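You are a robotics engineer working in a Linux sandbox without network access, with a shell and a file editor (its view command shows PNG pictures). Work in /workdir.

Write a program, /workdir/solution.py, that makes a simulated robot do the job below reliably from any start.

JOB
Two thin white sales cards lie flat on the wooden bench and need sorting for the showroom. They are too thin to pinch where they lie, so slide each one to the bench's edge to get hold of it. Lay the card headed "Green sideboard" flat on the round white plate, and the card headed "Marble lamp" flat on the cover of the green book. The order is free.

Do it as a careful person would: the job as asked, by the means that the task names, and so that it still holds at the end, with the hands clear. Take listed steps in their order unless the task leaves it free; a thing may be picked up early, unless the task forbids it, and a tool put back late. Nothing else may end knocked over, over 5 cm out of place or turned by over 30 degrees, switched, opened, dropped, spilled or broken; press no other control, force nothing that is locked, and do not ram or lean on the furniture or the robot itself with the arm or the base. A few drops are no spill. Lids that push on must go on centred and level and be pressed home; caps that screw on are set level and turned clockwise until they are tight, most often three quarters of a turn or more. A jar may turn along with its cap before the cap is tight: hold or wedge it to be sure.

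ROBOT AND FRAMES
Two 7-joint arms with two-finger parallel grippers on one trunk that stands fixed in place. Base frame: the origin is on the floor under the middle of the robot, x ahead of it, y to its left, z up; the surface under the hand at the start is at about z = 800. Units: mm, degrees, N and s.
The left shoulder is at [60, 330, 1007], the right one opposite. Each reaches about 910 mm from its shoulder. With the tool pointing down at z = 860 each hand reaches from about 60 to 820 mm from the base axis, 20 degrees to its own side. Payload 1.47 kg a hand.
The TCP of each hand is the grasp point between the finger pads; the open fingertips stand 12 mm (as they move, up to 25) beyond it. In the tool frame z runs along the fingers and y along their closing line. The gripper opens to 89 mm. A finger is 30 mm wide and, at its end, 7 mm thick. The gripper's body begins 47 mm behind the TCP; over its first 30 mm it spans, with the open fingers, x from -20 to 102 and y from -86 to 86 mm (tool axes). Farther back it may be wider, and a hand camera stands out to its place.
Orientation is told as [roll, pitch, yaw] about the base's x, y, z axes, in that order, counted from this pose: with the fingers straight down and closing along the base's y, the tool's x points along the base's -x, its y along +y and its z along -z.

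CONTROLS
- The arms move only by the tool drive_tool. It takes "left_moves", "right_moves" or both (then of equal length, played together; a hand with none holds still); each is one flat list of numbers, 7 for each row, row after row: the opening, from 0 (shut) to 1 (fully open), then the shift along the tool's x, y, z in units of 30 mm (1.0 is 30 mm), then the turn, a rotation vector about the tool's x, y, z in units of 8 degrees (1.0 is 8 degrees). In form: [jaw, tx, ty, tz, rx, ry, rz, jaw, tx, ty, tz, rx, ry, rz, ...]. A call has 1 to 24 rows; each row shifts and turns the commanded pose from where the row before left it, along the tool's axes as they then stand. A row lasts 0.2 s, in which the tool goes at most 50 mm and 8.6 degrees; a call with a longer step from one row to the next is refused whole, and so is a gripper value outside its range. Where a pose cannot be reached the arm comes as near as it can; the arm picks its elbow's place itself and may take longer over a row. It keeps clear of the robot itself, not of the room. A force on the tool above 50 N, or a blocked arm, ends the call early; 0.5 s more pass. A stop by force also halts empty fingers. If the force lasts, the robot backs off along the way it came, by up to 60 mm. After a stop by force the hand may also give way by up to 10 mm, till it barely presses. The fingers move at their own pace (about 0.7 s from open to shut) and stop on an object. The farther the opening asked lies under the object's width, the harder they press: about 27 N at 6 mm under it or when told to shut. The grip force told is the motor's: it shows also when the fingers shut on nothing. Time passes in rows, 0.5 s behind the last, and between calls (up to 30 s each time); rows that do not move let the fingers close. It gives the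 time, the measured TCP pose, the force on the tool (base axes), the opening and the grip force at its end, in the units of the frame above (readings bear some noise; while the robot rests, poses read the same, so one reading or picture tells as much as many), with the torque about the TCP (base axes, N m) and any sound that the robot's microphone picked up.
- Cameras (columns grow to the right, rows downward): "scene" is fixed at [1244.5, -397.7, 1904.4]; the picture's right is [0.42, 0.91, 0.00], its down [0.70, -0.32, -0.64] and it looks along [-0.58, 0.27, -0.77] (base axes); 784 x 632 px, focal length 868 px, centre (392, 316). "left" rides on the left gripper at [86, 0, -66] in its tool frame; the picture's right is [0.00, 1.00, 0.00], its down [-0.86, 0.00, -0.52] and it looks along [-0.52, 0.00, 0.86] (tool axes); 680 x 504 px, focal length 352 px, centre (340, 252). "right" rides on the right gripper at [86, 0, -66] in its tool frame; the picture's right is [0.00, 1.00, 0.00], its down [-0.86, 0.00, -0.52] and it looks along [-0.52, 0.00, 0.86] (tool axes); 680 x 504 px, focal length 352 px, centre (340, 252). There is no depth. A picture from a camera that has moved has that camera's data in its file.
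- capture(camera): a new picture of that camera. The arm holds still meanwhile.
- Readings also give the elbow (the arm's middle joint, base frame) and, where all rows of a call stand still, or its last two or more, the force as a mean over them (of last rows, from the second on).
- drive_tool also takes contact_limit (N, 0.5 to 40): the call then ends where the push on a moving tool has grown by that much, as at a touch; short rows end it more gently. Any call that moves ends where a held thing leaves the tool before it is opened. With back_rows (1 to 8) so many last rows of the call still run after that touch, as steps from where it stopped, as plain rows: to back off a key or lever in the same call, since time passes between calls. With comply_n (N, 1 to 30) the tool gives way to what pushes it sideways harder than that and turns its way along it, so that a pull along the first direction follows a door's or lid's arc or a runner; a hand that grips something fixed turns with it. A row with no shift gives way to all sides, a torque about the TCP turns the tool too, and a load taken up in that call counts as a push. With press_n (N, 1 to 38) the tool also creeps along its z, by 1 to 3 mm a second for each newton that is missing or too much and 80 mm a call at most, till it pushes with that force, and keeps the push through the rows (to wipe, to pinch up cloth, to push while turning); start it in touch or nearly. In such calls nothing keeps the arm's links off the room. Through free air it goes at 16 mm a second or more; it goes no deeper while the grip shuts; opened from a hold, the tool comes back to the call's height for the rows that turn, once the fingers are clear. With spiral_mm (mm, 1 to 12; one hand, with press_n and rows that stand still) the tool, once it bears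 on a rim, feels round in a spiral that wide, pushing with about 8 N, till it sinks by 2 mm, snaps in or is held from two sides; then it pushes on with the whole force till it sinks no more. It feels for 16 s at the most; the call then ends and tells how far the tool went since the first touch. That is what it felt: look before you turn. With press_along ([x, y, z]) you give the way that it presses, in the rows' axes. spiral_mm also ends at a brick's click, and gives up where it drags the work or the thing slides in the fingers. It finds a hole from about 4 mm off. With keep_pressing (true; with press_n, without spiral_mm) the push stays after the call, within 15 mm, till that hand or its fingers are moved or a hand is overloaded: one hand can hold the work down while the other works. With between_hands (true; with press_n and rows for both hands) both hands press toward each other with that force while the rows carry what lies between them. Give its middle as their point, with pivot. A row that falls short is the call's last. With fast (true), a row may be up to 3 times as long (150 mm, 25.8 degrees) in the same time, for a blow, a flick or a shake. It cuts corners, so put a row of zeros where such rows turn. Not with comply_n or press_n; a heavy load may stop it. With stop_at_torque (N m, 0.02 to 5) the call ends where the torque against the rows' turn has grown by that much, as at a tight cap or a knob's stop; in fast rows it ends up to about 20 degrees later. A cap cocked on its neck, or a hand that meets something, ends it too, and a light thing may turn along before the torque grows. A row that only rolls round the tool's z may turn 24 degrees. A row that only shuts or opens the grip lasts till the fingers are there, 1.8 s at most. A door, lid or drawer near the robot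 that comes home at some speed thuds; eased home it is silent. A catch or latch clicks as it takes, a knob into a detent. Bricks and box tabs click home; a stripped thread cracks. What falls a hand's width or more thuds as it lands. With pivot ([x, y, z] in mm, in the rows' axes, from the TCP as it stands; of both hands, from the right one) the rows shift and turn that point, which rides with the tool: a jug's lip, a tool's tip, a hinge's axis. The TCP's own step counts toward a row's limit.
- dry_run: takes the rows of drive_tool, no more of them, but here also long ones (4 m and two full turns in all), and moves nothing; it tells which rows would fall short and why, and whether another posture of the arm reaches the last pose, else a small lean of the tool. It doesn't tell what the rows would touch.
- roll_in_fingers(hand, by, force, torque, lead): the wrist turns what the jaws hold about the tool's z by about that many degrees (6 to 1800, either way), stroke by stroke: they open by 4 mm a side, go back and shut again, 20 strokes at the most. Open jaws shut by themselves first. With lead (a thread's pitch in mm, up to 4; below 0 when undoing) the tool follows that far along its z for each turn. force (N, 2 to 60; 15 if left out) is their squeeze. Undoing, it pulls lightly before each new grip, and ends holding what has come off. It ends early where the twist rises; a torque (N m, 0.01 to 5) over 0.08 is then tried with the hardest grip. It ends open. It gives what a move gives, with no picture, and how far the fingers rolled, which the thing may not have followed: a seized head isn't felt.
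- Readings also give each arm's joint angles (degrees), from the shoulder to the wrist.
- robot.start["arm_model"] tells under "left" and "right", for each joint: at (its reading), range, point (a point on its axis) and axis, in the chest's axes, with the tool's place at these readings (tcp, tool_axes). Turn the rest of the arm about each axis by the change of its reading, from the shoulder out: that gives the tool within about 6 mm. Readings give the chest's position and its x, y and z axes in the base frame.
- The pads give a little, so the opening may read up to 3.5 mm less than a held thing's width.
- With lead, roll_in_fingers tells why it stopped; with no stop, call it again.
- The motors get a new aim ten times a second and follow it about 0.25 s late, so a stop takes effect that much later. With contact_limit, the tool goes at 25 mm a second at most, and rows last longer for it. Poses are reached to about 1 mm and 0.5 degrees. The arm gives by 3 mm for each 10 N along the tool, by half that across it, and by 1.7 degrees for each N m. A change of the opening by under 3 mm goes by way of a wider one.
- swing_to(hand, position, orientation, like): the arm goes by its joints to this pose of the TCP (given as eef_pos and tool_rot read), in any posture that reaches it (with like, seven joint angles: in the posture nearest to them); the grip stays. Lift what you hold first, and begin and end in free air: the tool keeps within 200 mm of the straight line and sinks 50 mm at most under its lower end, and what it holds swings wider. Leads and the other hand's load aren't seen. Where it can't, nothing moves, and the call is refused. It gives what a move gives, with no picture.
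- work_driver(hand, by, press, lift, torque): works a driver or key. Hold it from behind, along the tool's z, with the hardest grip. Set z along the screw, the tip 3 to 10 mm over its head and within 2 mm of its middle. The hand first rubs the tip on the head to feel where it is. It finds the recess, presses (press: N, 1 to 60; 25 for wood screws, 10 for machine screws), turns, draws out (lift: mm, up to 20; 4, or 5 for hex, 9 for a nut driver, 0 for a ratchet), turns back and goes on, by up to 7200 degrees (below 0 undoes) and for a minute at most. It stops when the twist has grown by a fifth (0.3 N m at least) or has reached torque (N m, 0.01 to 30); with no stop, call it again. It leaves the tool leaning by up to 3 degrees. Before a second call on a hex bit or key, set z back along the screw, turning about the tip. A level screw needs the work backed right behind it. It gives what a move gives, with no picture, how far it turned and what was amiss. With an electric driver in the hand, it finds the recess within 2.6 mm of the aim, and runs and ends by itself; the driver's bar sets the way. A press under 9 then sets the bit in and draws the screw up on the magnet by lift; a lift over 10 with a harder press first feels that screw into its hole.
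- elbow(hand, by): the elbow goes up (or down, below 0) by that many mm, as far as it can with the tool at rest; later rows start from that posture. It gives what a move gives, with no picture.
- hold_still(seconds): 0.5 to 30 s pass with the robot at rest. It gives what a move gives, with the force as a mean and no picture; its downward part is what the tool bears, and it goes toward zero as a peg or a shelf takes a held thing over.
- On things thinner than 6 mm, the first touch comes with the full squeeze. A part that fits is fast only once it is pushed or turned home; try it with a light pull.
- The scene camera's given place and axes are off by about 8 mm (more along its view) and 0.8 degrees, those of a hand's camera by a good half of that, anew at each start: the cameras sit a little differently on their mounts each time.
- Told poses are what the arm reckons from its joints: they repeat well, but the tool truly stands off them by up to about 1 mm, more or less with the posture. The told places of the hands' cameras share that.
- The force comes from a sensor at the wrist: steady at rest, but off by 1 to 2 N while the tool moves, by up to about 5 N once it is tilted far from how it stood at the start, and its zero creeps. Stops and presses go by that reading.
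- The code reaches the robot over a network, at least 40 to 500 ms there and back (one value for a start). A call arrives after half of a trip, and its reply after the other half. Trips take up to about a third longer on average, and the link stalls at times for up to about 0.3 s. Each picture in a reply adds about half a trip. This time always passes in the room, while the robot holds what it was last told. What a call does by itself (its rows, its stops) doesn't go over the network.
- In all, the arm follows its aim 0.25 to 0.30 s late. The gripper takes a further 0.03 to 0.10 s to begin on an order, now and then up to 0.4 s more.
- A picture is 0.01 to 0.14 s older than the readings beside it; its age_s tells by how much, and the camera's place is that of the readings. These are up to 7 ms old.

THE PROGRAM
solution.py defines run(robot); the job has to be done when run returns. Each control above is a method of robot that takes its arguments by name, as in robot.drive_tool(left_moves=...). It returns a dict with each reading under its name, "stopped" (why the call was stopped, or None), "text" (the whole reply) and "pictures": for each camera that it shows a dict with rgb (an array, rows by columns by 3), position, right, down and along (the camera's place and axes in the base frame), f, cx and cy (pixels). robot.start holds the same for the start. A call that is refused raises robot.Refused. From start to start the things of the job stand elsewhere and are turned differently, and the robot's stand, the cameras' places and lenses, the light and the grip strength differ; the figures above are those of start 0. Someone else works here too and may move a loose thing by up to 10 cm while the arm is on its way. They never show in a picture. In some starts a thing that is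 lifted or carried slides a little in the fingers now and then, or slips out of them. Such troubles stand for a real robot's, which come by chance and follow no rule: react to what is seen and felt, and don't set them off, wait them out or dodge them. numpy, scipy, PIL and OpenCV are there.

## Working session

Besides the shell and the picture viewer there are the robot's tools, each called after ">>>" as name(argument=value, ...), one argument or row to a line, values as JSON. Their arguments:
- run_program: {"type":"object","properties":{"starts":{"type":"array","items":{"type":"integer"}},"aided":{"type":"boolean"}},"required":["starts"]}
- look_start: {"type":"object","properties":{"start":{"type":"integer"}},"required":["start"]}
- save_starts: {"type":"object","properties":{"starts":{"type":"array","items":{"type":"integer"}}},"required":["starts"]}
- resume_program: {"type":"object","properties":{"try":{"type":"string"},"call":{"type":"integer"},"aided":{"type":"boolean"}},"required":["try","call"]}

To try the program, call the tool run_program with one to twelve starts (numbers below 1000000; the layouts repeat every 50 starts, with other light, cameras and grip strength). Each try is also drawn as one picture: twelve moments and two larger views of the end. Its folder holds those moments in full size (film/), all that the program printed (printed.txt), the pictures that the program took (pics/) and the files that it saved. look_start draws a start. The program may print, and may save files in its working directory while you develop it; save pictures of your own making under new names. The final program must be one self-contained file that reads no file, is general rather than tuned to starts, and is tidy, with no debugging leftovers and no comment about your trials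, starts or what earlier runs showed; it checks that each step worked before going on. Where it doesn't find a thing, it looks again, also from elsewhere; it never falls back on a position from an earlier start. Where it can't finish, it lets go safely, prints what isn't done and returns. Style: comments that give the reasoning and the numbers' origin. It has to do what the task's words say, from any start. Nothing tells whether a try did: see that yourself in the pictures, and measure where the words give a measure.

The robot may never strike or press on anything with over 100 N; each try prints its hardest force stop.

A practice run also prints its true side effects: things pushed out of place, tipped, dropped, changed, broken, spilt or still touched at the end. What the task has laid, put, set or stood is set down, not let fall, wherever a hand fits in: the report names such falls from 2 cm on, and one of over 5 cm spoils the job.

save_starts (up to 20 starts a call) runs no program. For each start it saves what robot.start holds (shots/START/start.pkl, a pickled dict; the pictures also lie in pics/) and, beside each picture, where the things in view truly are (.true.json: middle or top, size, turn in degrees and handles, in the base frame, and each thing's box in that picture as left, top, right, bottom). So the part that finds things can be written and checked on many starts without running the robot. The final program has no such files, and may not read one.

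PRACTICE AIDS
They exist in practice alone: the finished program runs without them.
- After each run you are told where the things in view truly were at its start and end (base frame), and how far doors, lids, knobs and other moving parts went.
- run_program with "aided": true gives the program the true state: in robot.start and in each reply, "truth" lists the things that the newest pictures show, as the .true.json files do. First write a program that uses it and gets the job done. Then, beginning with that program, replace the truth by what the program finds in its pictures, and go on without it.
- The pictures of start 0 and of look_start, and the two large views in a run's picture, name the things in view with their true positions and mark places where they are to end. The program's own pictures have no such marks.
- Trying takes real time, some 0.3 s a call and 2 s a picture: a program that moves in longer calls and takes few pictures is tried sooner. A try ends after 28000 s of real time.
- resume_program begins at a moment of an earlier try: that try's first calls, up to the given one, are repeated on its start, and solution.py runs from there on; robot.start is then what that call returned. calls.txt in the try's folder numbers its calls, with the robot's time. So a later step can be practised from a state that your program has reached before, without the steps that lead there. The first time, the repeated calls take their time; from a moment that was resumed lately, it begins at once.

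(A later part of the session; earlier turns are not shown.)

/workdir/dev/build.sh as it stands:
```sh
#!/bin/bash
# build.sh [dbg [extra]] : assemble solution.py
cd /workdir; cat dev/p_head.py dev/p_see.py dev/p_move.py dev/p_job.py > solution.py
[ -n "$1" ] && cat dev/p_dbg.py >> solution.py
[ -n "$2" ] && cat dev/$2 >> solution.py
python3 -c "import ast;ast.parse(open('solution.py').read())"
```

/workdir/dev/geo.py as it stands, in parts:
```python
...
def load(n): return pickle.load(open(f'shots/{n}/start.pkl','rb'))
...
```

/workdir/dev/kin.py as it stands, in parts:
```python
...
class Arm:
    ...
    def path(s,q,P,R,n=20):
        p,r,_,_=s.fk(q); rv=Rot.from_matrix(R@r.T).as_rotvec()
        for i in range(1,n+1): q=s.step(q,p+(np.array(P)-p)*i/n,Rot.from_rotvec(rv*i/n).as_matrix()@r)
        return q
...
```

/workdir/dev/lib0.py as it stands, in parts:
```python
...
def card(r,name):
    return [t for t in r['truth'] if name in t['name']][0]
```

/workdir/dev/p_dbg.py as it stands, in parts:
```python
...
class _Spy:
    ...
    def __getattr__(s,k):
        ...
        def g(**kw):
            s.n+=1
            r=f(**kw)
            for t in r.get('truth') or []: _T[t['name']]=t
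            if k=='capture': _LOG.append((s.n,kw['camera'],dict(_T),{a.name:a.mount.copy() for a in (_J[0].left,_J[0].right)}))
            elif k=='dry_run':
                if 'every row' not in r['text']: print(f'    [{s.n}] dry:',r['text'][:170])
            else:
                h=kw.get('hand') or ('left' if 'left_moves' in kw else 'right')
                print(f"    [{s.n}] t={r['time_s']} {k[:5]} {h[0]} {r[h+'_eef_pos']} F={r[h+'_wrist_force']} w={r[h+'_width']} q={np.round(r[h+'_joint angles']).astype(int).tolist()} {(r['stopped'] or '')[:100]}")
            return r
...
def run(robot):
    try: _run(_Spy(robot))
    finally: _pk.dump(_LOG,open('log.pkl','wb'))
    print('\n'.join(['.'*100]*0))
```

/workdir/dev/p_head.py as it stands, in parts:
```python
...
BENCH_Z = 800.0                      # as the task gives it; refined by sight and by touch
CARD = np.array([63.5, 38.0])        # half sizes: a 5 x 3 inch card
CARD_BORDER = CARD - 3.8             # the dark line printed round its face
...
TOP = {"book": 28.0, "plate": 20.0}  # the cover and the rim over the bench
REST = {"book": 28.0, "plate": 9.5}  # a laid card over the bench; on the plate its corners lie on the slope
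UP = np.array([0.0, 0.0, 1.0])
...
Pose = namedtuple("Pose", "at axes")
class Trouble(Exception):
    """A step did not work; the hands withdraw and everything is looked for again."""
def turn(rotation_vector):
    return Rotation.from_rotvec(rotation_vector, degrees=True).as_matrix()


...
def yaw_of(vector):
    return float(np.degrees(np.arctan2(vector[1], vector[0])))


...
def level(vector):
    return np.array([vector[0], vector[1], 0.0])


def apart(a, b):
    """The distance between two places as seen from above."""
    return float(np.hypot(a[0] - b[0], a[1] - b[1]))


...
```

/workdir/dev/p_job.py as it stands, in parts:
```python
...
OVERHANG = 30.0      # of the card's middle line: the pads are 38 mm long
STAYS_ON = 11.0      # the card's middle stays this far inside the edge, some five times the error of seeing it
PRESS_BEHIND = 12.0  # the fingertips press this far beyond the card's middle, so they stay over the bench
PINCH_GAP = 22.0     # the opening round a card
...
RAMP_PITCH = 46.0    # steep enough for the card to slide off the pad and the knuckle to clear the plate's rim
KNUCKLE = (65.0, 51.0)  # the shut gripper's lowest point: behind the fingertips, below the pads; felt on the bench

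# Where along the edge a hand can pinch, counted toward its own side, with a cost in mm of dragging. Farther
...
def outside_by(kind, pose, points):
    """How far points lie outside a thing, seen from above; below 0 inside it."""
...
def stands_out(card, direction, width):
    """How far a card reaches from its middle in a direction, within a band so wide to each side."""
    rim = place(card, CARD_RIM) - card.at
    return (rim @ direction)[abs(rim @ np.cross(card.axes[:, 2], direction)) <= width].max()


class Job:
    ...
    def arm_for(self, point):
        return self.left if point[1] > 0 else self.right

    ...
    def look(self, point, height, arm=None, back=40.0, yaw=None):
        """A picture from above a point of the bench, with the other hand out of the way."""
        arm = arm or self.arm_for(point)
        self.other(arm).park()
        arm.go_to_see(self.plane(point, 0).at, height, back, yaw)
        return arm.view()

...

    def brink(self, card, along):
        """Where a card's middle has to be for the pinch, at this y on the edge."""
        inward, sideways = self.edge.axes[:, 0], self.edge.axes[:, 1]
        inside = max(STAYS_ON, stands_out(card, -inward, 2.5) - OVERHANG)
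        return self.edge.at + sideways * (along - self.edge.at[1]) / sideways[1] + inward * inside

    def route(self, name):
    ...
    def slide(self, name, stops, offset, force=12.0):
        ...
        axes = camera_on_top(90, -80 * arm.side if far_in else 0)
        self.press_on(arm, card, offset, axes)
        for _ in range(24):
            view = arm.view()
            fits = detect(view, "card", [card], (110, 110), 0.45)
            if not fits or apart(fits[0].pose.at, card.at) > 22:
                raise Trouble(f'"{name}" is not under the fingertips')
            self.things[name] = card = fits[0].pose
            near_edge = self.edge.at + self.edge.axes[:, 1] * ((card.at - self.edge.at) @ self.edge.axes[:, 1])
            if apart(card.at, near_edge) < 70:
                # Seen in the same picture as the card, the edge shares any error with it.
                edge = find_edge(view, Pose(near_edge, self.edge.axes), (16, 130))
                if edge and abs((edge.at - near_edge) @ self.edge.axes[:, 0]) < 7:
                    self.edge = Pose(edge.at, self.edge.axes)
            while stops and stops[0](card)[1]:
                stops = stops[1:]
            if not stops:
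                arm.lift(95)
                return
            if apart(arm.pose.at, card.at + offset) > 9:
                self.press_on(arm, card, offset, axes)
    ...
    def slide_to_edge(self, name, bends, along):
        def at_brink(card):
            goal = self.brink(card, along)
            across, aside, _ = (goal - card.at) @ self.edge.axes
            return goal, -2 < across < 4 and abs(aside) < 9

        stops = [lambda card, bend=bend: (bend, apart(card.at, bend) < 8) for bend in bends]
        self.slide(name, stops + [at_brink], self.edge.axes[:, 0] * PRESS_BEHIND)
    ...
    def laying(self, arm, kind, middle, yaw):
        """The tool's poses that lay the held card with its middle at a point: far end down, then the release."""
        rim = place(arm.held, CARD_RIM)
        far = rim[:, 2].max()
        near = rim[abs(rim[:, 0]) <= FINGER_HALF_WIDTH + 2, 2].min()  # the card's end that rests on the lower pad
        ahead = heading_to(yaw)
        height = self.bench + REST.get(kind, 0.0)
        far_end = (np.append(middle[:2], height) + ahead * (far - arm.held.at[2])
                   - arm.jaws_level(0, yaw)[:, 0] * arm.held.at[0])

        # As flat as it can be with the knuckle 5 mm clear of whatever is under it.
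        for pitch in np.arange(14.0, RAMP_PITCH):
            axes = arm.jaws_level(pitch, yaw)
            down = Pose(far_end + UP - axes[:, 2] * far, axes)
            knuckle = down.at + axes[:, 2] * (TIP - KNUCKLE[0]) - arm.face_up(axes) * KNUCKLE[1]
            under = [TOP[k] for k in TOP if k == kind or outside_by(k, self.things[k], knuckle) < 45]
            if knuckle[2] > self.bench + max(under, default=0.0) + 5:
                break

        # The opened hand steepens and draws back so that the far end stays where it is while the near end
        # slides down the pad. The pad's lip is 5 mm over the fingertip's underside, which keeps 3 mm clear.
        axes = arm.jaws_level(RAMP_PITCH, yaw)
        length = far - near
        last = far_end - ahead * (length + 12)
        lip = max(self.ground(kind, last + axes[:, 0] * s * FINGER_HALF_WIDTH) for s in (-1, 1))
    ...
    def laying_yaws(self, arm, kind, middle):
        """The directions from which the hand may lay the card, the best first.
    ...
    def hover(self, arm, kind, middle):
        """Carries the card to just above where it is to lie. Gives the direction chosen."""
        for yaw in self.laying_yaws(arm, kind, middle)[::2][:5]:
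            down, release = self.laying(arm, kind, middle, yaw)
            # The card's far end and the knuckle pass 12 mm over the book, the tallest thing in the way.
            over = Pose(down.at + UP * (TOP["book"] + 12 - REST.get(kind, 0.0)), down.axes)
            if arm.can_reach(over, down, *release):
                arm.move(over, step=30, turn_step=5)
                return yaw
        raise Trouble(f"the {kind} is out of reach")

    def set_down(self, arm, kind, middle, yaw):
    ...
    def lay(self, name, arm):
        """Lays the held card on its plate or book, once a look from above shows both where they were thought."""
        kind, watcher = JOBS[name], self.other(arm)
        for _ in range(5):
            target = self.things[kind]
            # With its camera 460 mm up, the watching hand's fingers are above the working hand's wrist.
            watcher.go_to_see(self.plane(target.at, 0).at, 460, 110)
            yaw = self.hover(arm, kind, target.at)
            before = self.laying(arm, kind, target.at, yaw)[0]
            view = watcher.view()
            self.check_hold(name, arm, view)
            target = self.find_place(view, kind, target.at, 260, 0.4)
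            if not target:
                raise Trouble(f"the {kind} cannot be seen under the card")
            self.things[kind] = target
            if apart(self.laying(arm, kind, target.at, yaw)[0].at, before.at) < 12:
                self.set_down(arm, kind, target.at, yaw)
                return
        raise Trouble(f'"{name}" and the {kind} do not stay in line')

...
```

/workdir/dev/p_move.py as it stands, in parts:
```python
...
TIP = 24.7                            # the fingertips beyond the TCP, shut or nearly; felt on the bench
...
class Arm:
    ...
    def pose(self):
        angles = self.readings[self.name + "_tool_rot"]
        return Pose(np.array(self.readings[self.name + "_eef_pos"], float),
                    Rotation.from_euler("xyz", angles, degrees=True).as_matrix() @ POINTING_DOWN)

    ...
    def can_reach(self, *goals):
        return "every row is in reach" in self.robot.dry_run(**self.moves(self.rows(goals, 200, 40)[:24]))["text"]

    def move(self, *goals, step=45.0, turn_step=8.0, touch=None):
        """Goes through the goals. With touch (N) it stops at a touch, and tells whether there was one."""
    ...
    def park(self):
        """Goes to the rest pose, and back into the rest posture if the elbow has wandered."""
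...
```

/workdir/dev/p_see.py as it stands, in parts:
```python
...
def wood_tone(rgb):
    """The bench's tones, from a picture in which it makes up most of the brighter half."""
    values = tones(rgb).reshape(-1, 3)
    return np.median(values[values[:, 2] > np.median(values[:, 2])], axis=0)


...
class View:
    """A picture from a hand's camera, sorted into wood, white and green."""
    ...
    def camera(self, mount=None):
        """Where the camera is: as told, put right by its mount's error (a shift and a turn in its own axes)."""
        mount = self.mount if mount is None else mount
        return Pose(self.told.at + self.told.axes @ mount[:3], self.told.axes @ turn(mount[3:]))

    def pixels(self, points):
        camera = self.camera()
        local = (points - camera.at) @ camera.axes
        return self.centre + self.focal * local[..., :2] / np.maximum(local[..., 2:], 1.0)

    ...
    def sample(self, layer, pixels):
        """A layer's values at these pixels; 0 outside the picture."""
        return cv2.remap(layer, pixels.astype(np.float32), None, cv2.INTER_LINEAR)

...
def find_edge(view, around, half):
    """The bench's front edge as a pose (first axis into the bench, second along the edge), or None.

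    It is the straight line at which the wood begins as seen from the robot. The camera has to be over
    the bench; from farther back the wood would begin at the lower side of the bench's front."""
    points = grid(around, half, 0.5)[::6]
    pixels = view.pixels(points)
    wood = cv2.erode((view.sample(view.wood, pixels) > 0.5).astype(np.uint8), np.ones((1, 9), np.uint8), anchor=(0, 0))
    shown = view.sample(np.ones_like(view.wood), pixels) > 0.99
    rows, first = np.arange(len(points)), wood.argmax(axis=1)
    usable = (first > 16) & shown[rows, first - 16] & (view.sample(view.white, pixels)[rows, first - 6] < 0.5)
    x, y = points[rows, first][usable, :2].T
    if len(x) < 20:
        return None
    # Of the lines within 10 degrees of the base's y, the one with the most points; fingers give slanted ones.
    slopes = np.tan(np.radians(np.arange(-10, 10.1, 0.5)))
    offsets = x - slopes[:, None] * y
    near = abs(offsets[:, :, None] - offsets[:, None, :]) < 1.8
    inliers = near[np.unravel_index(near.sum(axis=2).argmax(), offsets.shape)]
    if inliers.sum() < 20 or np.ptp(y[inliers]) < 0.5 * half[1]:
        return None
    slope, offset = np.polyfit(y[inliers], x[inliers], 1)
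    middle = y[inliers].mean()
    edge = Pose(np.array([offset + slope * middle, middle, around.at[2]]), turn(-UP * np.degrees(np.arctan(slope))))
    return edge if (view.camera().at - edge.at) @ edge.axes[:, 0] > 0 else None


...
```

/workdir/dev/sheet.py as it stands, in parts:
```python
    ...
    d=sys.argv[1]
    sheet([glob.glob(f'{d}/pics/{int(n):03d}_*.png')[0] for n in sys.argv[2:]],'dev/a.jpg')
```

```bash
cd /workdir && cat > dev/rp.py <<'E'
# replay helper: views of a run
import sys,json,glob,pickle,os
exec(open('dev/p_head.py').read()+open('dev/p_see.py').read())
np.set_printoptions(precision=1,suppress=True,linewidth=200)
def pic(f):
    d=json.load(open(f[:-4]+'.json')); d['rgb']=cv2.imread(f)[:,:,::-1].copy(); return d
def views(run):
    log=pickle.load(open(run+'/log.pkl','rb'))
    fs=[f for f in sorted(glob.glob(run+'/pics/*.png')) if not os.path.basename(f).startswith('000')]
    assert len(fs)==len(log),(len(fs),len(log))
    wood={c:wood_tone(pic(f'{run}/pics/000_{c}.png')['rgb']) for c in ('left','right')}
    out=[]
    for f,(n,c,T,m) in zip(fs,log):
        p=pic(f); v=View(p,wood[c],m[c]); v.file=f; v.n=n; v.cam=c; v.T=T; v.rgb=p['rgb']; v.final=log[-1][3][c]; out.append(v)
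    return out
E
cat > dev/t_edge.py <<'E'
exec(open('dev/rp.py').read())
run,E=sys.argv[1],float(sys.argv[2])
for v in views(run):
    v.mount=v.final
    c=v.camera().at
    if c[0]<E: continue
    ys=np.linspace(c[1]-150,c[1]+150,61); xs=np.arange(E-8,E+12,1.0)
    P=np.array([[[x,y,800.] for x in xs] for y in ys]); px=v.pixels(P)
    if px[...,1].max()>500 or px[...,1].min()<0: continue
    e=find_edge(v,Pose(np.array([E+3,c[1],800]),np.eye(3)),(16,130))
    g=np.median(v.sample(v.grey,px),axis=0); w=np.median(v.sample(v.wood,px),axis=0)
    print(v.n,os.path.basename(v.file),c,'edge',None if e is None else round(e.at[0]-E,1)); print('   ',g.round().astype(int),(w*10).round().astype(int))
E
python3 dev/t_edge.py runs/011_start2 270
```

```text
7 009_left.png [ 381.4  152.2 1144.1] edge 3.0
    [ 65  66  65  65  64  64  63  62  57  73 118 163 161 156 156 156 156 156 155 155] [0 0 0 0 0 0 0 0 1 5 5 5 6 8 8 8 8 8 8 9]
12 015_left.png [ 371.7  320.  1042.5] edge 2.5
    [ 87  86  89  89  88  88  88  88  86  89 158 157 155 154 153 153 152 152 152 152] [0 0 0 0 0 0 0 0 0 5 4 5 8 9 9 9 9 9 9 9]
16 020_right.png [ 377.2 -153.3 1140.4] edge 0.7
    [ 72  74  73  72  72  73  73  69  73 102 166 168 166 165 165 165 165 165 165 165] [0 0 0 0 0 0 0 1 5 6 6 6 8 8 8 8 8 9 9 9]
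28 035_left.png [ 412.7  331.9 1143.8] edge 3.6
    [ 84  83  80  79  79  78  77  76  71  87 102 161 167 157 157 157 158 160 161 162] [0 0 0 0 0 0 0 0 1 3 3 4 5 6 5 6 6 6 6 6]
32 040_right.png [ 407.3 -332.8 1140.9] edge 4.7
    [ 95  95  94  93  88  80  82  81  76  99 143 172 170 170 170 171 172 173 173 174] [0 0 0 0 0 0 0 0 2 5 5 4 5 6 7 6 6 6 6 6]
36 045_left.png [ 402.5   22.5 1145.4] edge 3.5
    [ 73  73  74  73  73  72  71  71  68  69  75 144 165 162 158 158 158 158 157 158] [0 0 0 0 0 0 0 0 0 1 4 5 6 7 8 8 8 8 8 8]
42 053_left.png [ 307.9  323.7 1133.6] edge 0.8
    [ 78  78  78  79  79  78  78  78  76 104 165 162 159 159 158 158 157 157 157 157] [ 0  0  0  0  0  0  0  1  7  6  6  8 10 10 10 10 10 10 10 10]
45 056_left.png [ 426.2  383.7 1001.4] edge 3.6
    [ 10  33  97  97  97  97  97  98  97  97 103 116 148 143 144 145 147 147 149 152] [0 0 0 0 0 0 0 0 0 0 2 3 5 8 9 9 9 9 9 9]
48 060_left.png [ 423.8  251.2 1002.8] edge None
    [ 99 101 101 101 102 102 101 102 100 100 148 178 170 169 169 168 168 168 168 168] [0 0 0 0 0 0 0 0 0 1 2 3 5 6 6 6 6 6 6 6]
52 065_right.png [ 381.6 -131.5 1131.3] edge 2.5
    [ 92  91  91  90  90  91  91  91  93 152 173 174 172 172 172 171 172 172 172 172] [0 0 0 0 0 0 0 3 5 5 6 7 7 8 8 8 8 8 8 8]
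58 072_right.png [ 512.6 -123.1 1003.5] edge 2.6
    [ 12  12  12  12  12  12  12  13  30  73 125 143 147 155 152 151 151 151 151 152] [0 0 0 0 0 0 0 0 1 5 5 4 5 5 6 6 6 6 6 6]
62 077_left.png [ 307.2  320.3 1123.5] edge 1.1
    [ 76  76  77  76  76  76  76  76  73 111 161 157 155 156 154 154 153 153 153 154] [ 0  0  0  0  0  0  0  2  7  6  7  8 10 10 10 10 10 10 10 10]
66 082_right.png [ 373.9 -109.2 1121.4] edge 1.3
    [ 65  67  66  66  66  66  65  61  67  85 156 155 154 153 153 154 153 153 153 153] [0 0 0 0 0 0 0 0 1 6 6 7 8 9 9 9 9 9 9 9]
77 096_right.png [ 417.1 -113.4 1021.4] edge None
    [ 34  35  33  33  33  34  35  35  35  36 105 149 158 155 157 158 158 151 152 152] [0 0 0 0 0 0 0 0 0 0 3 2 1 1 1 1 1 2 2 2]
83 103_right.png [ 430.5 -108.5  893. ] edge 3.8
    [ 57  59  57  49  24  23  23  18  14  19  25  24  42 120 148 149 149 149 150 149] [0 0 0 0 0 0 0 0 0 0 0 0 2 4 4 7 8 8 8 8]
86 107_right.png [ 370.7 -108.2  892.9] edge 2.8
    [ 12  11  11  11  11  11  11  11  12  21 119 138 135 135 134 134 135 136 135 135] [0 0 0 0 0 0 0 0 0 0 0 0 0 0 0 0 0 0 0 0]
92 114_left.png [ 294.9  -36.9 1134.6] edge 0.7
    [ 76  77  77  76  76  76  76  75  99 122 136 151 137 133 133 133 134 134 134 133] [ 0  0  0  0  0  0  0  0  0  6  6  7  9 10 10 10 10 10 10 10]
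97 120_left.png [ 294.9  -37.  1134.6] edge 0.6
    [ 62  62  63  61  61  62  62  61  58  60 100 112 101 103 106 109 107 108 106 108] [ 0  0  0  0  0  0  0  0  1  7  7  7 10 10 10 10 10 10 10 10]
114 140_left.png [ 309.2  322.3 1124.2] edge 1.0
    [ 75  76  76  76  76  76  76  76  75  92 157 157 154 155 155 154 152 152 152 152] [ 0  0  0  0  0  0  0  1  6  6  6  8 10 10 10 10 10 10 10 10]
125 153_left.png [ 351.   322.3 1022.6] edge 2.8
    [ 76  76  74  74  74  74  74  74  80  81  94 149 147 148 147 146 146 146 146 146] [ 0  0  0  0  0  0  0  0  0  2  4  6  7 10 10 10 10 10 10 10]
128 156_left.png [449.6 321.  892.4] edge 6.4
    [ 69  68  69  68  69  69  68  69  69  69  68  70  91  91  87 152 144 144 142 142] [0 0 0 0 0 0 0 0 0 0 0 0 0 0 1 2 5 7 8 8]
131 160_left.png [425.5 234.8 892.7] edge 5.8
    [ 57  57  57  42  23  19   9   9  10   9   9  10  22  26 139 146 142 141 141 142] [0 0 0 0 0 0 0 0 0 0 0 0 0 4 4 4 7 8 8 8]
134 164_left.png [395.1 152.8 892.4] edge 4.7
    [ 12  12  12  12  12  12  12  12  12  12  12  24  23 149 163 163 165 165 166 164] [0 0 0 0 0 0 0 0 0 0 0 0 0 4 3 7 9 9 9 8]
136 166_left.png [390.1 120.5 892.5] edge 5.0
    [ 11  11  11  11  11  11  11  11  11  11  10  23  23 123 155 154 156 155 154 154] [0 0 0 0 0 0 0 0 0 0 0 0 0 1 1 5 1 0 0 0]
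142 173_right.png [ 303.6   48.7 1131.9] edge -2.9
    [ 83  82  83  83  82  85 103 139 154 151 153 156 153 152 152 153 153 153 154 154] [ 0  0  0  0  0  1  8  8  7  7  9 10 10 10 10 10 10 10 10 10]
147 178_right.png [ 303.6   48.7 1131.9] edge -2.8
    [ 78  78  78  78  78  78  89 110 137 138 135 134 135 136 136 136 137 138 137 137] [ 0  0  0  0  1  3  8  8  8  9 10 10 10 10 10 10 10 10 10 10]
```

```bash
cd /workdir && cat > dev/t_layers.py <<'E'
exec(open('dev/rp.py').read())
run=sys.argv[1]; want=sys.argv[2:]
ims=[]
for v in views(run):
    if os.path.basename(v.file)[:3] in want or 'n%d'%v.n in want:
        lay=(np.dstack([v.white,v.green,v.wood])*255).astype(np.uint8)
        im=np.hstack([v.rgb[:,:,::-1],lay]).copy(); cv2.putText(im,os.path.basename(v.file),(5,20),0,0.7,(0,0,255),2)
        ims.append(cv2.resize(im,None,fx=0.6,fy=0.6,interpolation=cv2.INTER_AREA))
if len(ims)%2: ims.append(ims[0]*0)
cv2.imwrite('dev/a.jpg',np.vstack([np.hstack(ims[i:i+2]) for i in range(0,len(ims),2)]))
E
python3 dev/t_layers.py runs/011_start2 082 096 099 107 166 173
```

```text
(no output)
```

View /workdir/dev/a.jpg

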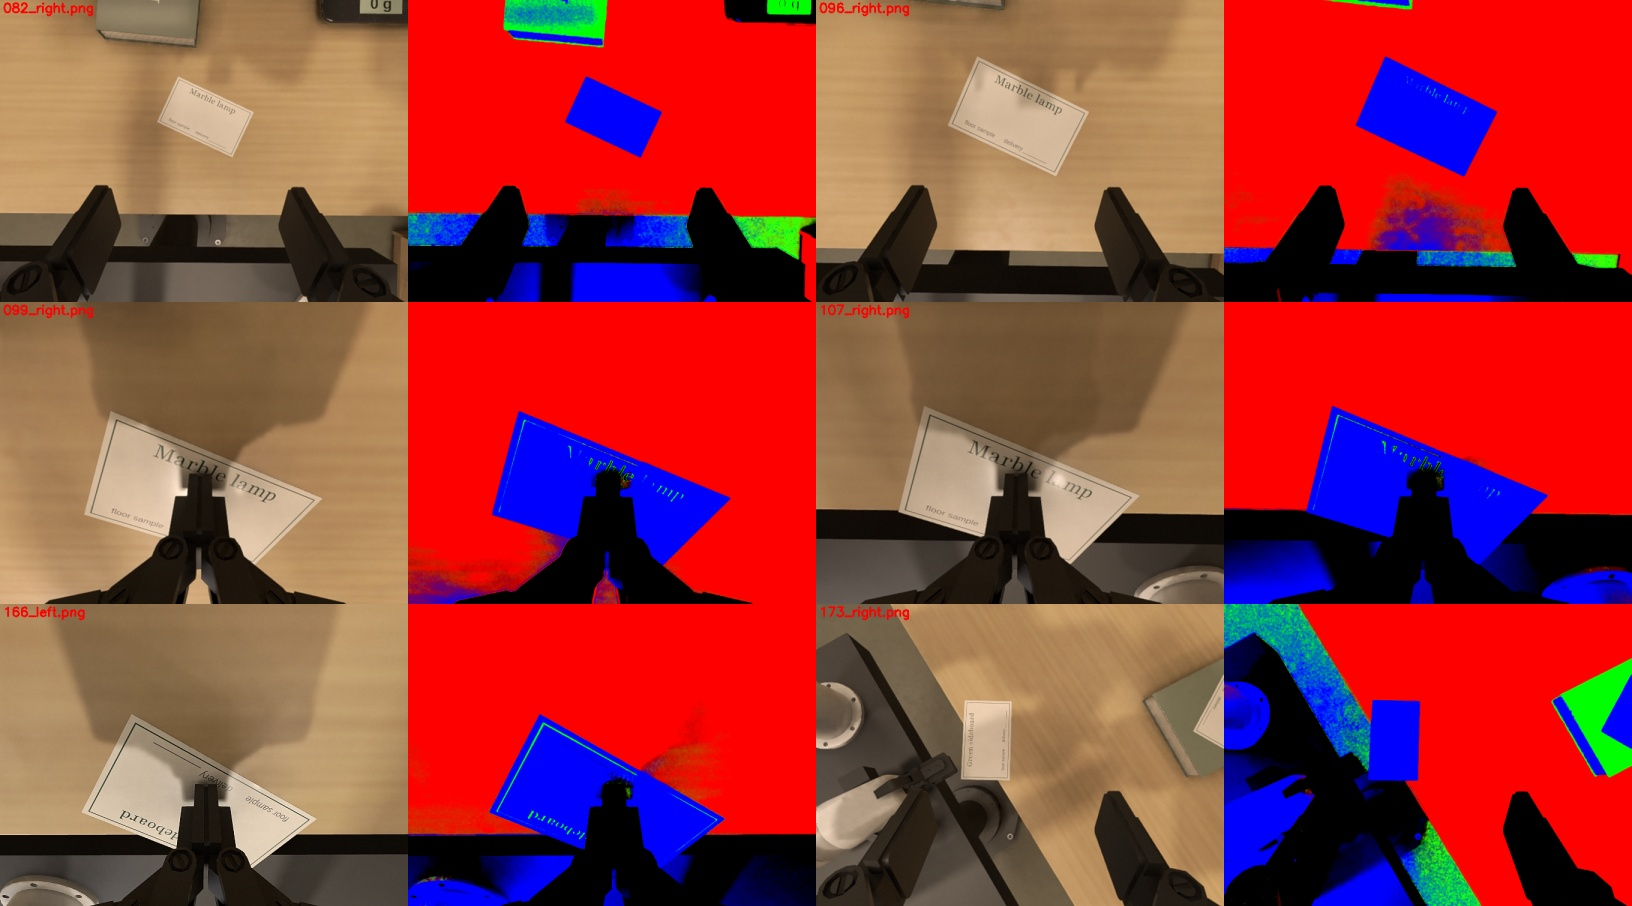

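```bash
cd /workdir && python3 - <<'E'
def sub(p,a,b):
    s=open(p).read(); assert s.count(a)==1,(p,a,s.count(a)); open(p,'w').write(s.replace(a,b))
sub('dev/p_head.py','''CARD = np.array''','''EDGE_RADIUS = 6.0                    # the rounding between the bench's top and its front
CARD = np.array''')
sub('dev/p_see.py','''    edge = Pose(np.array([offset + slope * middle, middle, around.at[2]]), turn(-UP * np.degrees(np.arctan(slope))))
    return edge if (view.camera().at - edge.at) @ edge.axes[:, 0] > 0 else None
''','''    at, axes = np.array([offset + slope * middle, middle, around.at[2]]), turn(-UP * np.degrees(np.arctan(slope)))
    inside, _, above = (view.camera().at - at) @ axes
    if inside < 0:
        return None
    # The line of sight is a tangent to the rounding: the flatter it is, the farther in the bench seems to end.
    return Pose(at - axes[:, 0] * EDGE_RADIUS * (1 - np.tan(np.arctan2(above, inside) / 2)), axes)
''')
J='dev/p_job.py'
sub(J,'''STAYS_ON = 11.0      # the card's middle stays this far inside the edge, some five times the error of seeing it
''','''STAYS_ON = 14.0      # the card's middle stays this far inside the edge: its rounding and thrice the error of sight
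''')
sub(J,'''KNUCKLE = (65.0, 51.0)  # the shut gripper's lowest point: behind the fingertips, below the pads; felt on the bench
''','''KNUCKLE = (42.5, 61.5)  # the gripper's lowest point at that opening: behind and below the TCP; felt on the bench
''')
sub(J,'''        # As flat as it can be with the knuckle 5 mm clear of whatever is under it.''','''        # As flat as it can be with the opened knuckle 4 mm clear of whatever is under it.''')
sub(J,'''down.at + axes[:, 2] * (TIP - KNUCKLE[0]) - arm''','''down.at - axes[:, 2] * KNUCKLE[0] - arm''')
sub(J,'''max(under, default=0.0) + 5:''','''max(under, default=0.0) + 4:''')
sub(J,'''            return goal, -2 < across < 4 and abs(aside) < 9

''','''            return goal, -4 < across < 2 and abs(aside) < 9

        # A line fitted elsewhere may be several mm off here, so the edge is measured where the card will cross it.
        spot = self.on_edge(along)
        view = self.look(spot + self.edge.axes[:, 0] * 50, 280, self.arm_for(self.things[name].at), 0, 0)
        edge = find_edge(view, Pose(spot, self.edge.axes), (30, 220))
        if not edge:
            raise Trouble("the bench's edge cannot be made out")
        self.edge = edge
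''')
sub(J,'''    def brink(self, card, along):
        """Where a card's middle has to be for the pinch, at this y on the edge."""
        inward, sideways = self.edge.axes[:, 0], self.edge.axes[:, 1]
        inside = max(STAYS_ON, stands_out(card, -inward, 2.5) - OVERHANG)
        return self.edge.at + sideways * (along - self.edge.at[1]) / sideways[1] + inward * inside
''','''    def on_edge(self, y):
        sideways = self.edge.axes[:, 1]
        return self.edge.at + sideways * (y - self.edge.at[1]) / sideways[1]

    def brink(self, card, along):
        """Where a card's middle has to be for the pinch, at this y on the edge."""
        inward = self.edge.axes[:, 0]
        return self.on_edge(along) + inward * max(STAYS_ON, stands_out(card, -inward, 2.5) - OVERHANG)
''')
sub(J,'''            near_edge = self.edge.at + self.edge.axes[:, 1] * ((card.at - self.edge.at) @ self.edge.axes[:, 1])
''','''            near_edge = self.on_edge(card.at[1])
''')
sub(J,'''self.edge.axes[:, 0]) < 7:''','''self.edge.axes[:, 0]) < 5:''')
sub(J,'''        for yaw in self.laying_yaws(arm, kind, middle)[::2][:5]:
            down, release = self.laying(arm, kind, middle, yaw)
            # The card's far end and the knuckle pass 12 mm over the book, the tallest thing in the way.
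            over = Pose(down.at + UP * (TOP["book"] + 12 - REST.get(kind, 0.0)), down.axes)
            if arm.can_reach(over, down, *release):
                arm.move(over, step=30, turn_step=5)
                return yaw
''','''        # Low, so that a card that slips has no way to fall: its far end, and with it the knuckle, passes 8 mm
        # over the tallest thing within 100 mm (a card's half diagonal and a margin) of the way.
        way = np.linspace(arm.pose.at, middle, 20)
        tallest = max((TOP[k] for k in TOP if outside_by(k, self.things[k], way).min() < 100), default=0.0)
        for yaw in self.laying_yaws(arm, kind, middle)[::2][:5]:
            down, release = self.laying(arm, kind, middle, yaw)
            over = Pose(down.at + UP * (tallest + 8 - REST.get(kind, 0.0)), down.axes)
            # The hand dips its fingers in the first 60 mm of the way, which lifts the knuckle.
            share = min(1.0, 60 / max(apart(arm.pose.at, over.at), 1.0))
            dipped = Pose(over.at + level(arm.pose.at - over.at) * (1 - share),
                          turn(UP * (yaw_of(arm.pose.axes[:, 2]) - yaw) * (1 - share)) @ over.axes)
            if arm.can_reach(dipped, over, down, *release):
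                arm.move(dipped, over, step=30, turn_step=5)
                return yaw
''')
sub(J,'''                self.set_down(arm, kind, target.at, yaw)
                return
''','''                watcher.park()  # the working wrist is about to rise toward it
                self.set_down(arm, kind, target.at, yaw)
                return
''')
D='dev/p_dbg.py'
sub(D,'''.astype(int).tolist()} {(''','''.astype(int).tolist()} el={np.round(r[h+'_elbow']).astype(int).tolist()} {(''')
sub(D,'''    print('\\n'.join(['.'*100]*0))''','''    print('\\n'.join([' '*100]*22))''')
E
cat > dev/rep.py <<'E'
import sys,re,glob,numpy as np
for d in sys.argv[1:]:
    L=open(d+'/printed.txt').read().splitlines()
    print('===',d)
    els=[(list(map(int,m.group(1).split(','))),l.strip()[:60]) for l in L if (m:=re.search(r'el=\[(.*?)\]',l))]
    lo=min(els,key=lambda e:e[0][2]); inn=min(els,key=lambda e:abs(e[0][1])); out=max(els,key=lambda e:abs(e[0][1]))
    print('  elbow low',lo,'in',inn[0],'out',out[0])
    sect=''
    for l in L:
        if l.startswith('>'): sect=l.split()[1]
        if re.match(r'Looking|= (slide|check|hover)|NOT|Trace|The hands|\w*Error',l): print(' ',l[:170])
        elif 'dry:' in l: print(' ',sect,l.strip()[:130])
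        elif 'stopped' in l and ('changed by as much' not in l or sect=='set_down'): print(' ',sect,l.strip()[:250])
        elif sect in('set_down','hover') and (m:=re.search(r'F=\[(.*?)\]',l)) and np.linalg.norm(eval(m.group(1)))>3.5: print(' ',sect,l.strip()[:110])
    s=[l for l in L if l.startswith('= survey')]
    if s: print(' ',s[-1][:330])
E
dev/build.sh dbg && echo ok
```

```text
ok
```

>>> run_program(
  starts=[2,3,4,5,6,7],
  aided=true,
)

```text
start 2: the program ran to its end; ended at 363 s after 196 calls; force stops 0; side effects: none; picture: runs/012_start2/film.png
truly, at the start (base frame, mm): sideboard sales card middle [347.0, 320.0, 800.0], turned 57.0 degrees; side plate middle [611.0, 421.0, 810.0], turned 112.0 degrees; lamp sales card middle [420.0, -110.0, 800.0], turned -115.0 degrees; dark linen book middle [630.0, -34.0, 814.0], turned 175.0 degrees; right cabinet door middle [806.0, -65.0, 1000.0], turned to 0.0 degrees (shut 0.0, open 100.0); left cabinet door middle [806.0, 165.0, 1000.0], turned to 0.0 degrees (shut 0.0, open 100.0); kitchen scale middle [665.0, -360.0, 809.0], turned -90.0 degrees; rubber stamp middle [740.0, 605.0, 839.0], turned -90.0 degrees; waxing sponge middle [595.0, 740.0, 816.0]; kitchen scale tare button middle [579.0, -415.0, 819.0], slid to -0.0 (shut 0.0, open 2.0); ink pad lid middle [799.0, 460.0, 814.0], turned to -0.0 degrees (shut 0.0, open 175.0); ink pad middle [800.0, 460.0, 806.0], turned -90.0 degrees
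truly, at the end (base frame, mm): sideboard sales card middle [608.0, 419.0, 809.0], turned 105.0 degrees; side plate middle [611.0, 421.0, 810.0], turned 112.0 degrees; lamp sales card middle [628.0, -38.0, 828.0], turned -156.0 degrees; dark linen book middle [630.0, -34.0, 814.0], turned 175.0 degrees; kitchen scale tare button middle [579.0, -415.0, 819.0], slid to -0.0 (shut 0.0, open 2.0); glass candle holder middle [610.0, -540.0, 865.0], turned -90.0 degrees; kitchen scale middle [665.0, -360.0, 809.0], turned -90.0 degrees
truly, parts that move: right cabinet door turns from 0 (shut) to 100 (open) degrees: 0 at the start, 0 to 0 on the way, 0 at the end; left cabinet door turns from 0 (shut) to 100 (open) degrees: 0 at the start, 0 to 0 on the way, 0 at the end; kitchen scale tare button slides from 0 (shut) to 2 (open) mm: -0 at the start, -0 to -0 on the way, -0 at the end; ink pad lid turns from 0 (shut) to 175 (open) degrees: -0 at the start, -0 to -0 on the way, -0 at the end
 -0.2 -5.3] yerr -0.5 tilt 0.0/0 | edge [268.9 124.5 799.2] -0.7
> withdraw
    [196] t=362.4 drive r [388.4, -378.2, 1150.8] F=[0.0, 0.6, -0.9] w=88.7 q=[41, -52, -27, 127, -28, 82, 19] el=[-78, -481, 1223] 
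"Green sideboard" lies on the plate.
"Marble lamp" lies on the book.

start 3: the program ran to its end; ended at 275 s after 163 calls; force stops 0; side effects: none; picture: runs/012_start3/film.png
truly, at the start (base frame, mm): sideboard sales card middle [398.0, 193.0, 800.0], turned -116.0 degrees; side plate middle [631.0, 327.0, 810.0], turned -161.0 degrees; lamp sales card middle [416.0, -219.0, 800.0], turned -107.0 degrees; dark linen book middle [652.0, 53.0, 814.0], turned 110.0 degrees; right cabinet door middle [856.0, -65.0, 1000.0], turned to 0.0 degrees (shut 0.0, open 100.0); kitchen scale tare button middle [629.0, -415.0, 819.0], slid to -0.0 (shut 0.0, open 2.0)
truly, at the end (base frame, mm): sideboard sales card middle [634.0, 323.0, 809.0], turned -77.0 degrees; side plate middle [631.0, 327.0, 810.0], turned -161.0 degrees; lamp sales card middle [659.0, 50.0, 828.0], turned -88.0 degrees; dark linen book middle [652.0, 53.0, 814.0], turned 110.0 degrees; kitchen scale tare button middle [629.0, -415.0, 819.0], slid to -0.0 (shut 0.0, open 2.0); glass candle holder middle [660.0, -540.0, 865.0], turned -90.0 degrees
truly, parts that move: right cabinet door turns from 0 (shut) to 100 (open) degrees: 0 at the start, 0 to 0 on the way, 0 at the end; kitchen scale tare button slides from 0 (shut) to 2 (open) mm: -0 at the start, -0 to -0 on the way, -0 at the end; left cabinet door turns from 0 (shut) to 100 (open) degrees: 0 at the start, 0 to 0 on the way, 0 at the end; ink pad lid turns from 0 (shut) to 175 (open) degrees: -0 at the start, -0 to -0 on the way, -0 at the end
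 -0.  -2. ] yerr 0.2 tilt 0.0/0 | edge [ 321.  -145.8  800.2] -0.2
> withdraw
    [163] t=274.6 drive l [391.8, 381.9, 1149.5] F=[-0.3, 0.6, 1.0] w=88.8 q=[43, -53, -29, 127, -30, 82, 20] el=[-73, 491, 1219] 
"Green sideboard" lies on the plate.
"Marble lamp" lies on the book.

start 4: the program ran to its end; ended at 323 s after 184 calls; force stops 0; side effects: none; picture: runs/012_start4/film.png
truly, at the start (base frame, mm): sideboard sales card middle [368.0, 138.0, 800.0], turned 139.0 degrees; side plate middle [644.0, 169.0, 810.0], turned -126.0 degrees; lamp sales card middle [384.0, -127.0, 800.0], turned -101.0 degrees; dark linen book middle [583.0, -104.0, 814.0], turned -21.0 degrees; right cabinet door middle [806.0, -115.0, 1000.0], turned to 0.0 degrees (shut 0.0, open 100.0); left cabinet door middle [806.0, 115.0, 1000.0], turned to 0.0 degrees (shut 0.0, open 100.0); kitchen scale middle [665.0, -410.0, 809.0], turned -90.0 degrees; kitchen scale tare button middle [579.0, -465.0, 819.0], slid to -0.0 (shut 0.0, open 2.0)
truly, at the end (base frame, mm): sideboard sales card middle [640.0, 177.0, 810.0], turned 152.0 degrees; side plate middle [644.0, 169.0, 810.0], turned -126.0 degrees; lamp sales card middle [587.0, -107.0, 828.0], turned -108.0 degrees; dark linen book middle [583.0, -104.0, 814.0], turned -21.0 degrees; kitchen scale tare button middle [579.0, -465.0, 819.0], slid to -0.0 (shut 0.0, open 2.0); glass candle holder middle [610.0, -590.0, 865.0], turned -90.0 degrees; kitchen scale middle [665.0, -410.0, 809.0], turned -90.0 degrees
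truly, parts that move: right cabinet door turns from 0 (shut) to 100 (open) degrees: 0 at the start, 0 to 0 on the way, 0 at the end; left cabinet door turns from 0 (shut) to 100 (open) degrees: 0 at the start, 0 to 0 on the way, 0 at the end; kitchen scale tare button slides from 0 (shut) to 2 (open) mm: -0 at the start, -0 to -0 on the way, -0 at the end; ink pad lid turns from 0 (shut) to 175 (open) degrees: -0 at the start, -0 to -0 on the way, -0 at the end
 1.1 -4.4] yerr 0.0 tilt 0.0/0 | edge [ 268.1 -115.6  799.9] -0.0
> withdraw
    [184] t=322.8 drive r [388.1, -380.5, 1148.7] F=[0.1, 0.3, 0.4] w=88.8 q=[40, -53, -28, 128, -28, 81, 18] el=[-81, -482, 1221] 
"Green sideboard" lies on the plate.
"Marble lamp" lies on the book.

start 5: the program ran to its end; ended at 338 s after 202 calls; force stops 1, the hardest at 50 N; side effects: none; picture: runs/012_start5/film.png
truly, at the start (base frame, mm): sideboard sales card middle [403.0, 69.0, 800.0], turned -58.0 degrees; side plate middle [625.0, 224.0, 810.0], turned -155.0 degrees; lamp sales card middle [451.0, -191.0, 800.0], turned -116.0 degrees; dark linen book middle [652.0, -150.0, 814.0], turned -117.0 degrees; right cabinet door middle [856.0, -115.0, 1000.0], turned to 0.0 degrees (shut 0.0, open 100.0); kitchen scale tare button middle [629.0, -465.0, 819.0], slid to -0.0 (shut 0.0, open 2.0)
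truly, at the end (base frame, mm): sideboard sales card middle [622.0, 231.0, 810.0], turned -35.0 degrees; side plate middle [625.0, 224.0, 810.0], turned -155.0 degrees; lamp sales card middle [655.0, -158.0, 828.0], turned -119.0 degrees; dark linen book middle [652.0, -150.0, 814.0], turned -117.0 degrees; kitchen scale tare button middle [629.0, -465.0, 819.0], slid to -0.0 (shut 0.0, open 2.0)
truly, parts that move: right cabinet door turns from 0 (shut) to 100 (open) degrees: 0 at the start, 0 to 0 on the way, 0 at the end; kitchen scale tare button slides from 0 (shut) to 2 (open) mm: -0 at the start, -0 to -0 on the way, -0 at the end; left cabinet door turns from 0 (shut) to 100 (open) degrees: 0 at the start, 0 to 0 on the way, 0 at the end; ink pad lid turns from 0 (shut) to 175 (open) degrees: -0 at the start, -0 to -0 on the way, -0 at the end
0.1 -4.2] yerr -0.1 tilt 0.0/0 | edge [ 320.3 -108.2  800.4] 0.1
> withdraw
    [202] t=338.0 drive r [390.4, -379.6, 1149.6] F=[0.2, 0.6, -0.2] w=88.8 q=[40, -52, -27, 128, -28, 81, 18] el=[-80, -479, 1224] 
"Green sideboard" lies on the plate.
"Marble lamp" lies on the book.

start 6: the program ran to its end; ended at 291 s after 176 calls; force stops 0; side effects: none; picture: runs/012_start6/film.png
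truly, at the start (base frame, mm): sideboard sales card middle [380.0, 295.0, 800.0], turned 115.0 degrees; side plate middle [650.0, 262.0, 810.0], turned 155.0 degrees; lamp sales card middle [474.0, -232.0, 800.0], turned -117.0 degrees; dark linen book middle [688.0, -116.0, 814.0], turned 147.0 degrees; left cabinet door middle [856.0, 164.0, 1000.0], turned to 0.0 degrees (shut 0.0, open 100.0)
truly, at the end (base frame, mm): sideboard sales card middle [648.0, 261.0, 809.0], turned 141.0 degrees; side plate middle [650.0, 262.0, 810.0], turned 155.0 degrees; lamp sales card middle [692.0, -122.0, 828.0], turned -120.0 degrees; dark linen book middle [688.0, -116.0, 814.0], turned 147.0 degrees; kitchen scale tare button middle [629.0, -415.0, 819.0], slid to -0.0 (shut 0.0, open 2.0); glass candle holder middle [660.0, -540.0, 865.0], turned -90.0 degrees
truly, parts that move: left cabinet door turns from 0 (shut) to 100 (open) degrees: 0 at the start, 0 to 0 on the way, 0 at the end; kitchen scale tare button slides from 0 (shut) to 2 (open) mm: -0 at the start, -0 to -0 on the way, -0 at the end; right cabinet door turns from 0 (shut) to 100 (open) degrees: 0 at the start, 0 to 0 on the way, 0 at the end; ink pad lid turns from 0 (shut) to 175 (open) degrees: -0 at the start, -0 to -0 on the way, -0 at the end
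   0.5 -3. ] yerr 0.2 tilt 0.0/0 | edge [318.7 187.7 801. ] -0.1
> withdraw
    [176] t=290.8 drive r [390.3, -380.0, 1150.2] F=[-0.3, 0.3, 0.2] w=88.8 q=[49, -56, -30, 126, -34, 86, 24] el=[-61, -512, 1209] 
"Green sideboard" lies on the plate.
"Marble lamp" lies on the book.

start 7: the program ran to its end; ended at 245 s after 149 calls; force stops 0; side effects: none; picture: runs/012_start7/film.png
truly, at the start (base frame, mm): sideboard sales card middle [454.0, 100.0, 800.0], turned 21.0 degrees; side plate middle [740.0, 143.0, 810.0], turned -27.0 degrees; lamp sales card middle [532.0, -183.0, 800.0], turned 178.0 degrees; dark linen book middle [731.0, -152.0, 814.0], turned 16.0 degrees; kitchen scale tare button middle [679.0, -515.0, 819.0], slid to -0.0 (shut 0.0, open 2.0); kitchen scale middle [765.0, -460.0, 809.0], turned -90.0 degrees; right cabinet door middle [906.0, -165.0, 1000.0], turned to 0.0 degrees (shut 0.0, open 100.0)
truly, at the end (base frame, mm): sideboard sales card middle [738.0, 146.0, 809.0], turned 38.0 degrees; side plate middle [740.0, 143.0, 810.0], turned -27.0 degrees; lamp sales card middle [734.0, -154.0, 828.0], turned 174.0 degrees; dark linen book middle [731.0, -152.0, 814.0], turned 16.0 degrees
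truly, parts that move: kitchen scale tare button slides from 0 (shut) to 2 (open) mm: -0 at the start, -0 to -0 on the way, -0 at the end; right cabinet door turns from 0 (shut) to 100 (open) degrees: 0 at the start, 0 to 0 on the way, 0 at the end; ink pad lid turns from 0 (shut) to 175 (open) degrees: -0 at the start, -0 to -0 on the way, -0 at the end; left cabinet door turns from 0 (shut) to 100 (open) degrees: 0 at the start, 0 to 0 on the way, 0 at the end
0.1 -4. ] yerr -0.0 tilt 0.0/0 | edge [ 367.8 -162.1  801. ] -0.2
> withdraw
    [149] t=244.9 drive r [391.8, -382.5, 1150.0] F=[0.0, 0.3, 0.8] w=88.9 q=[34, -50, -26, 128, -24, 79, 14] el=[-87, -458, 1232] 
"Green sideboard" lies on the plate.
"Marble lamp" lies on the book.
```

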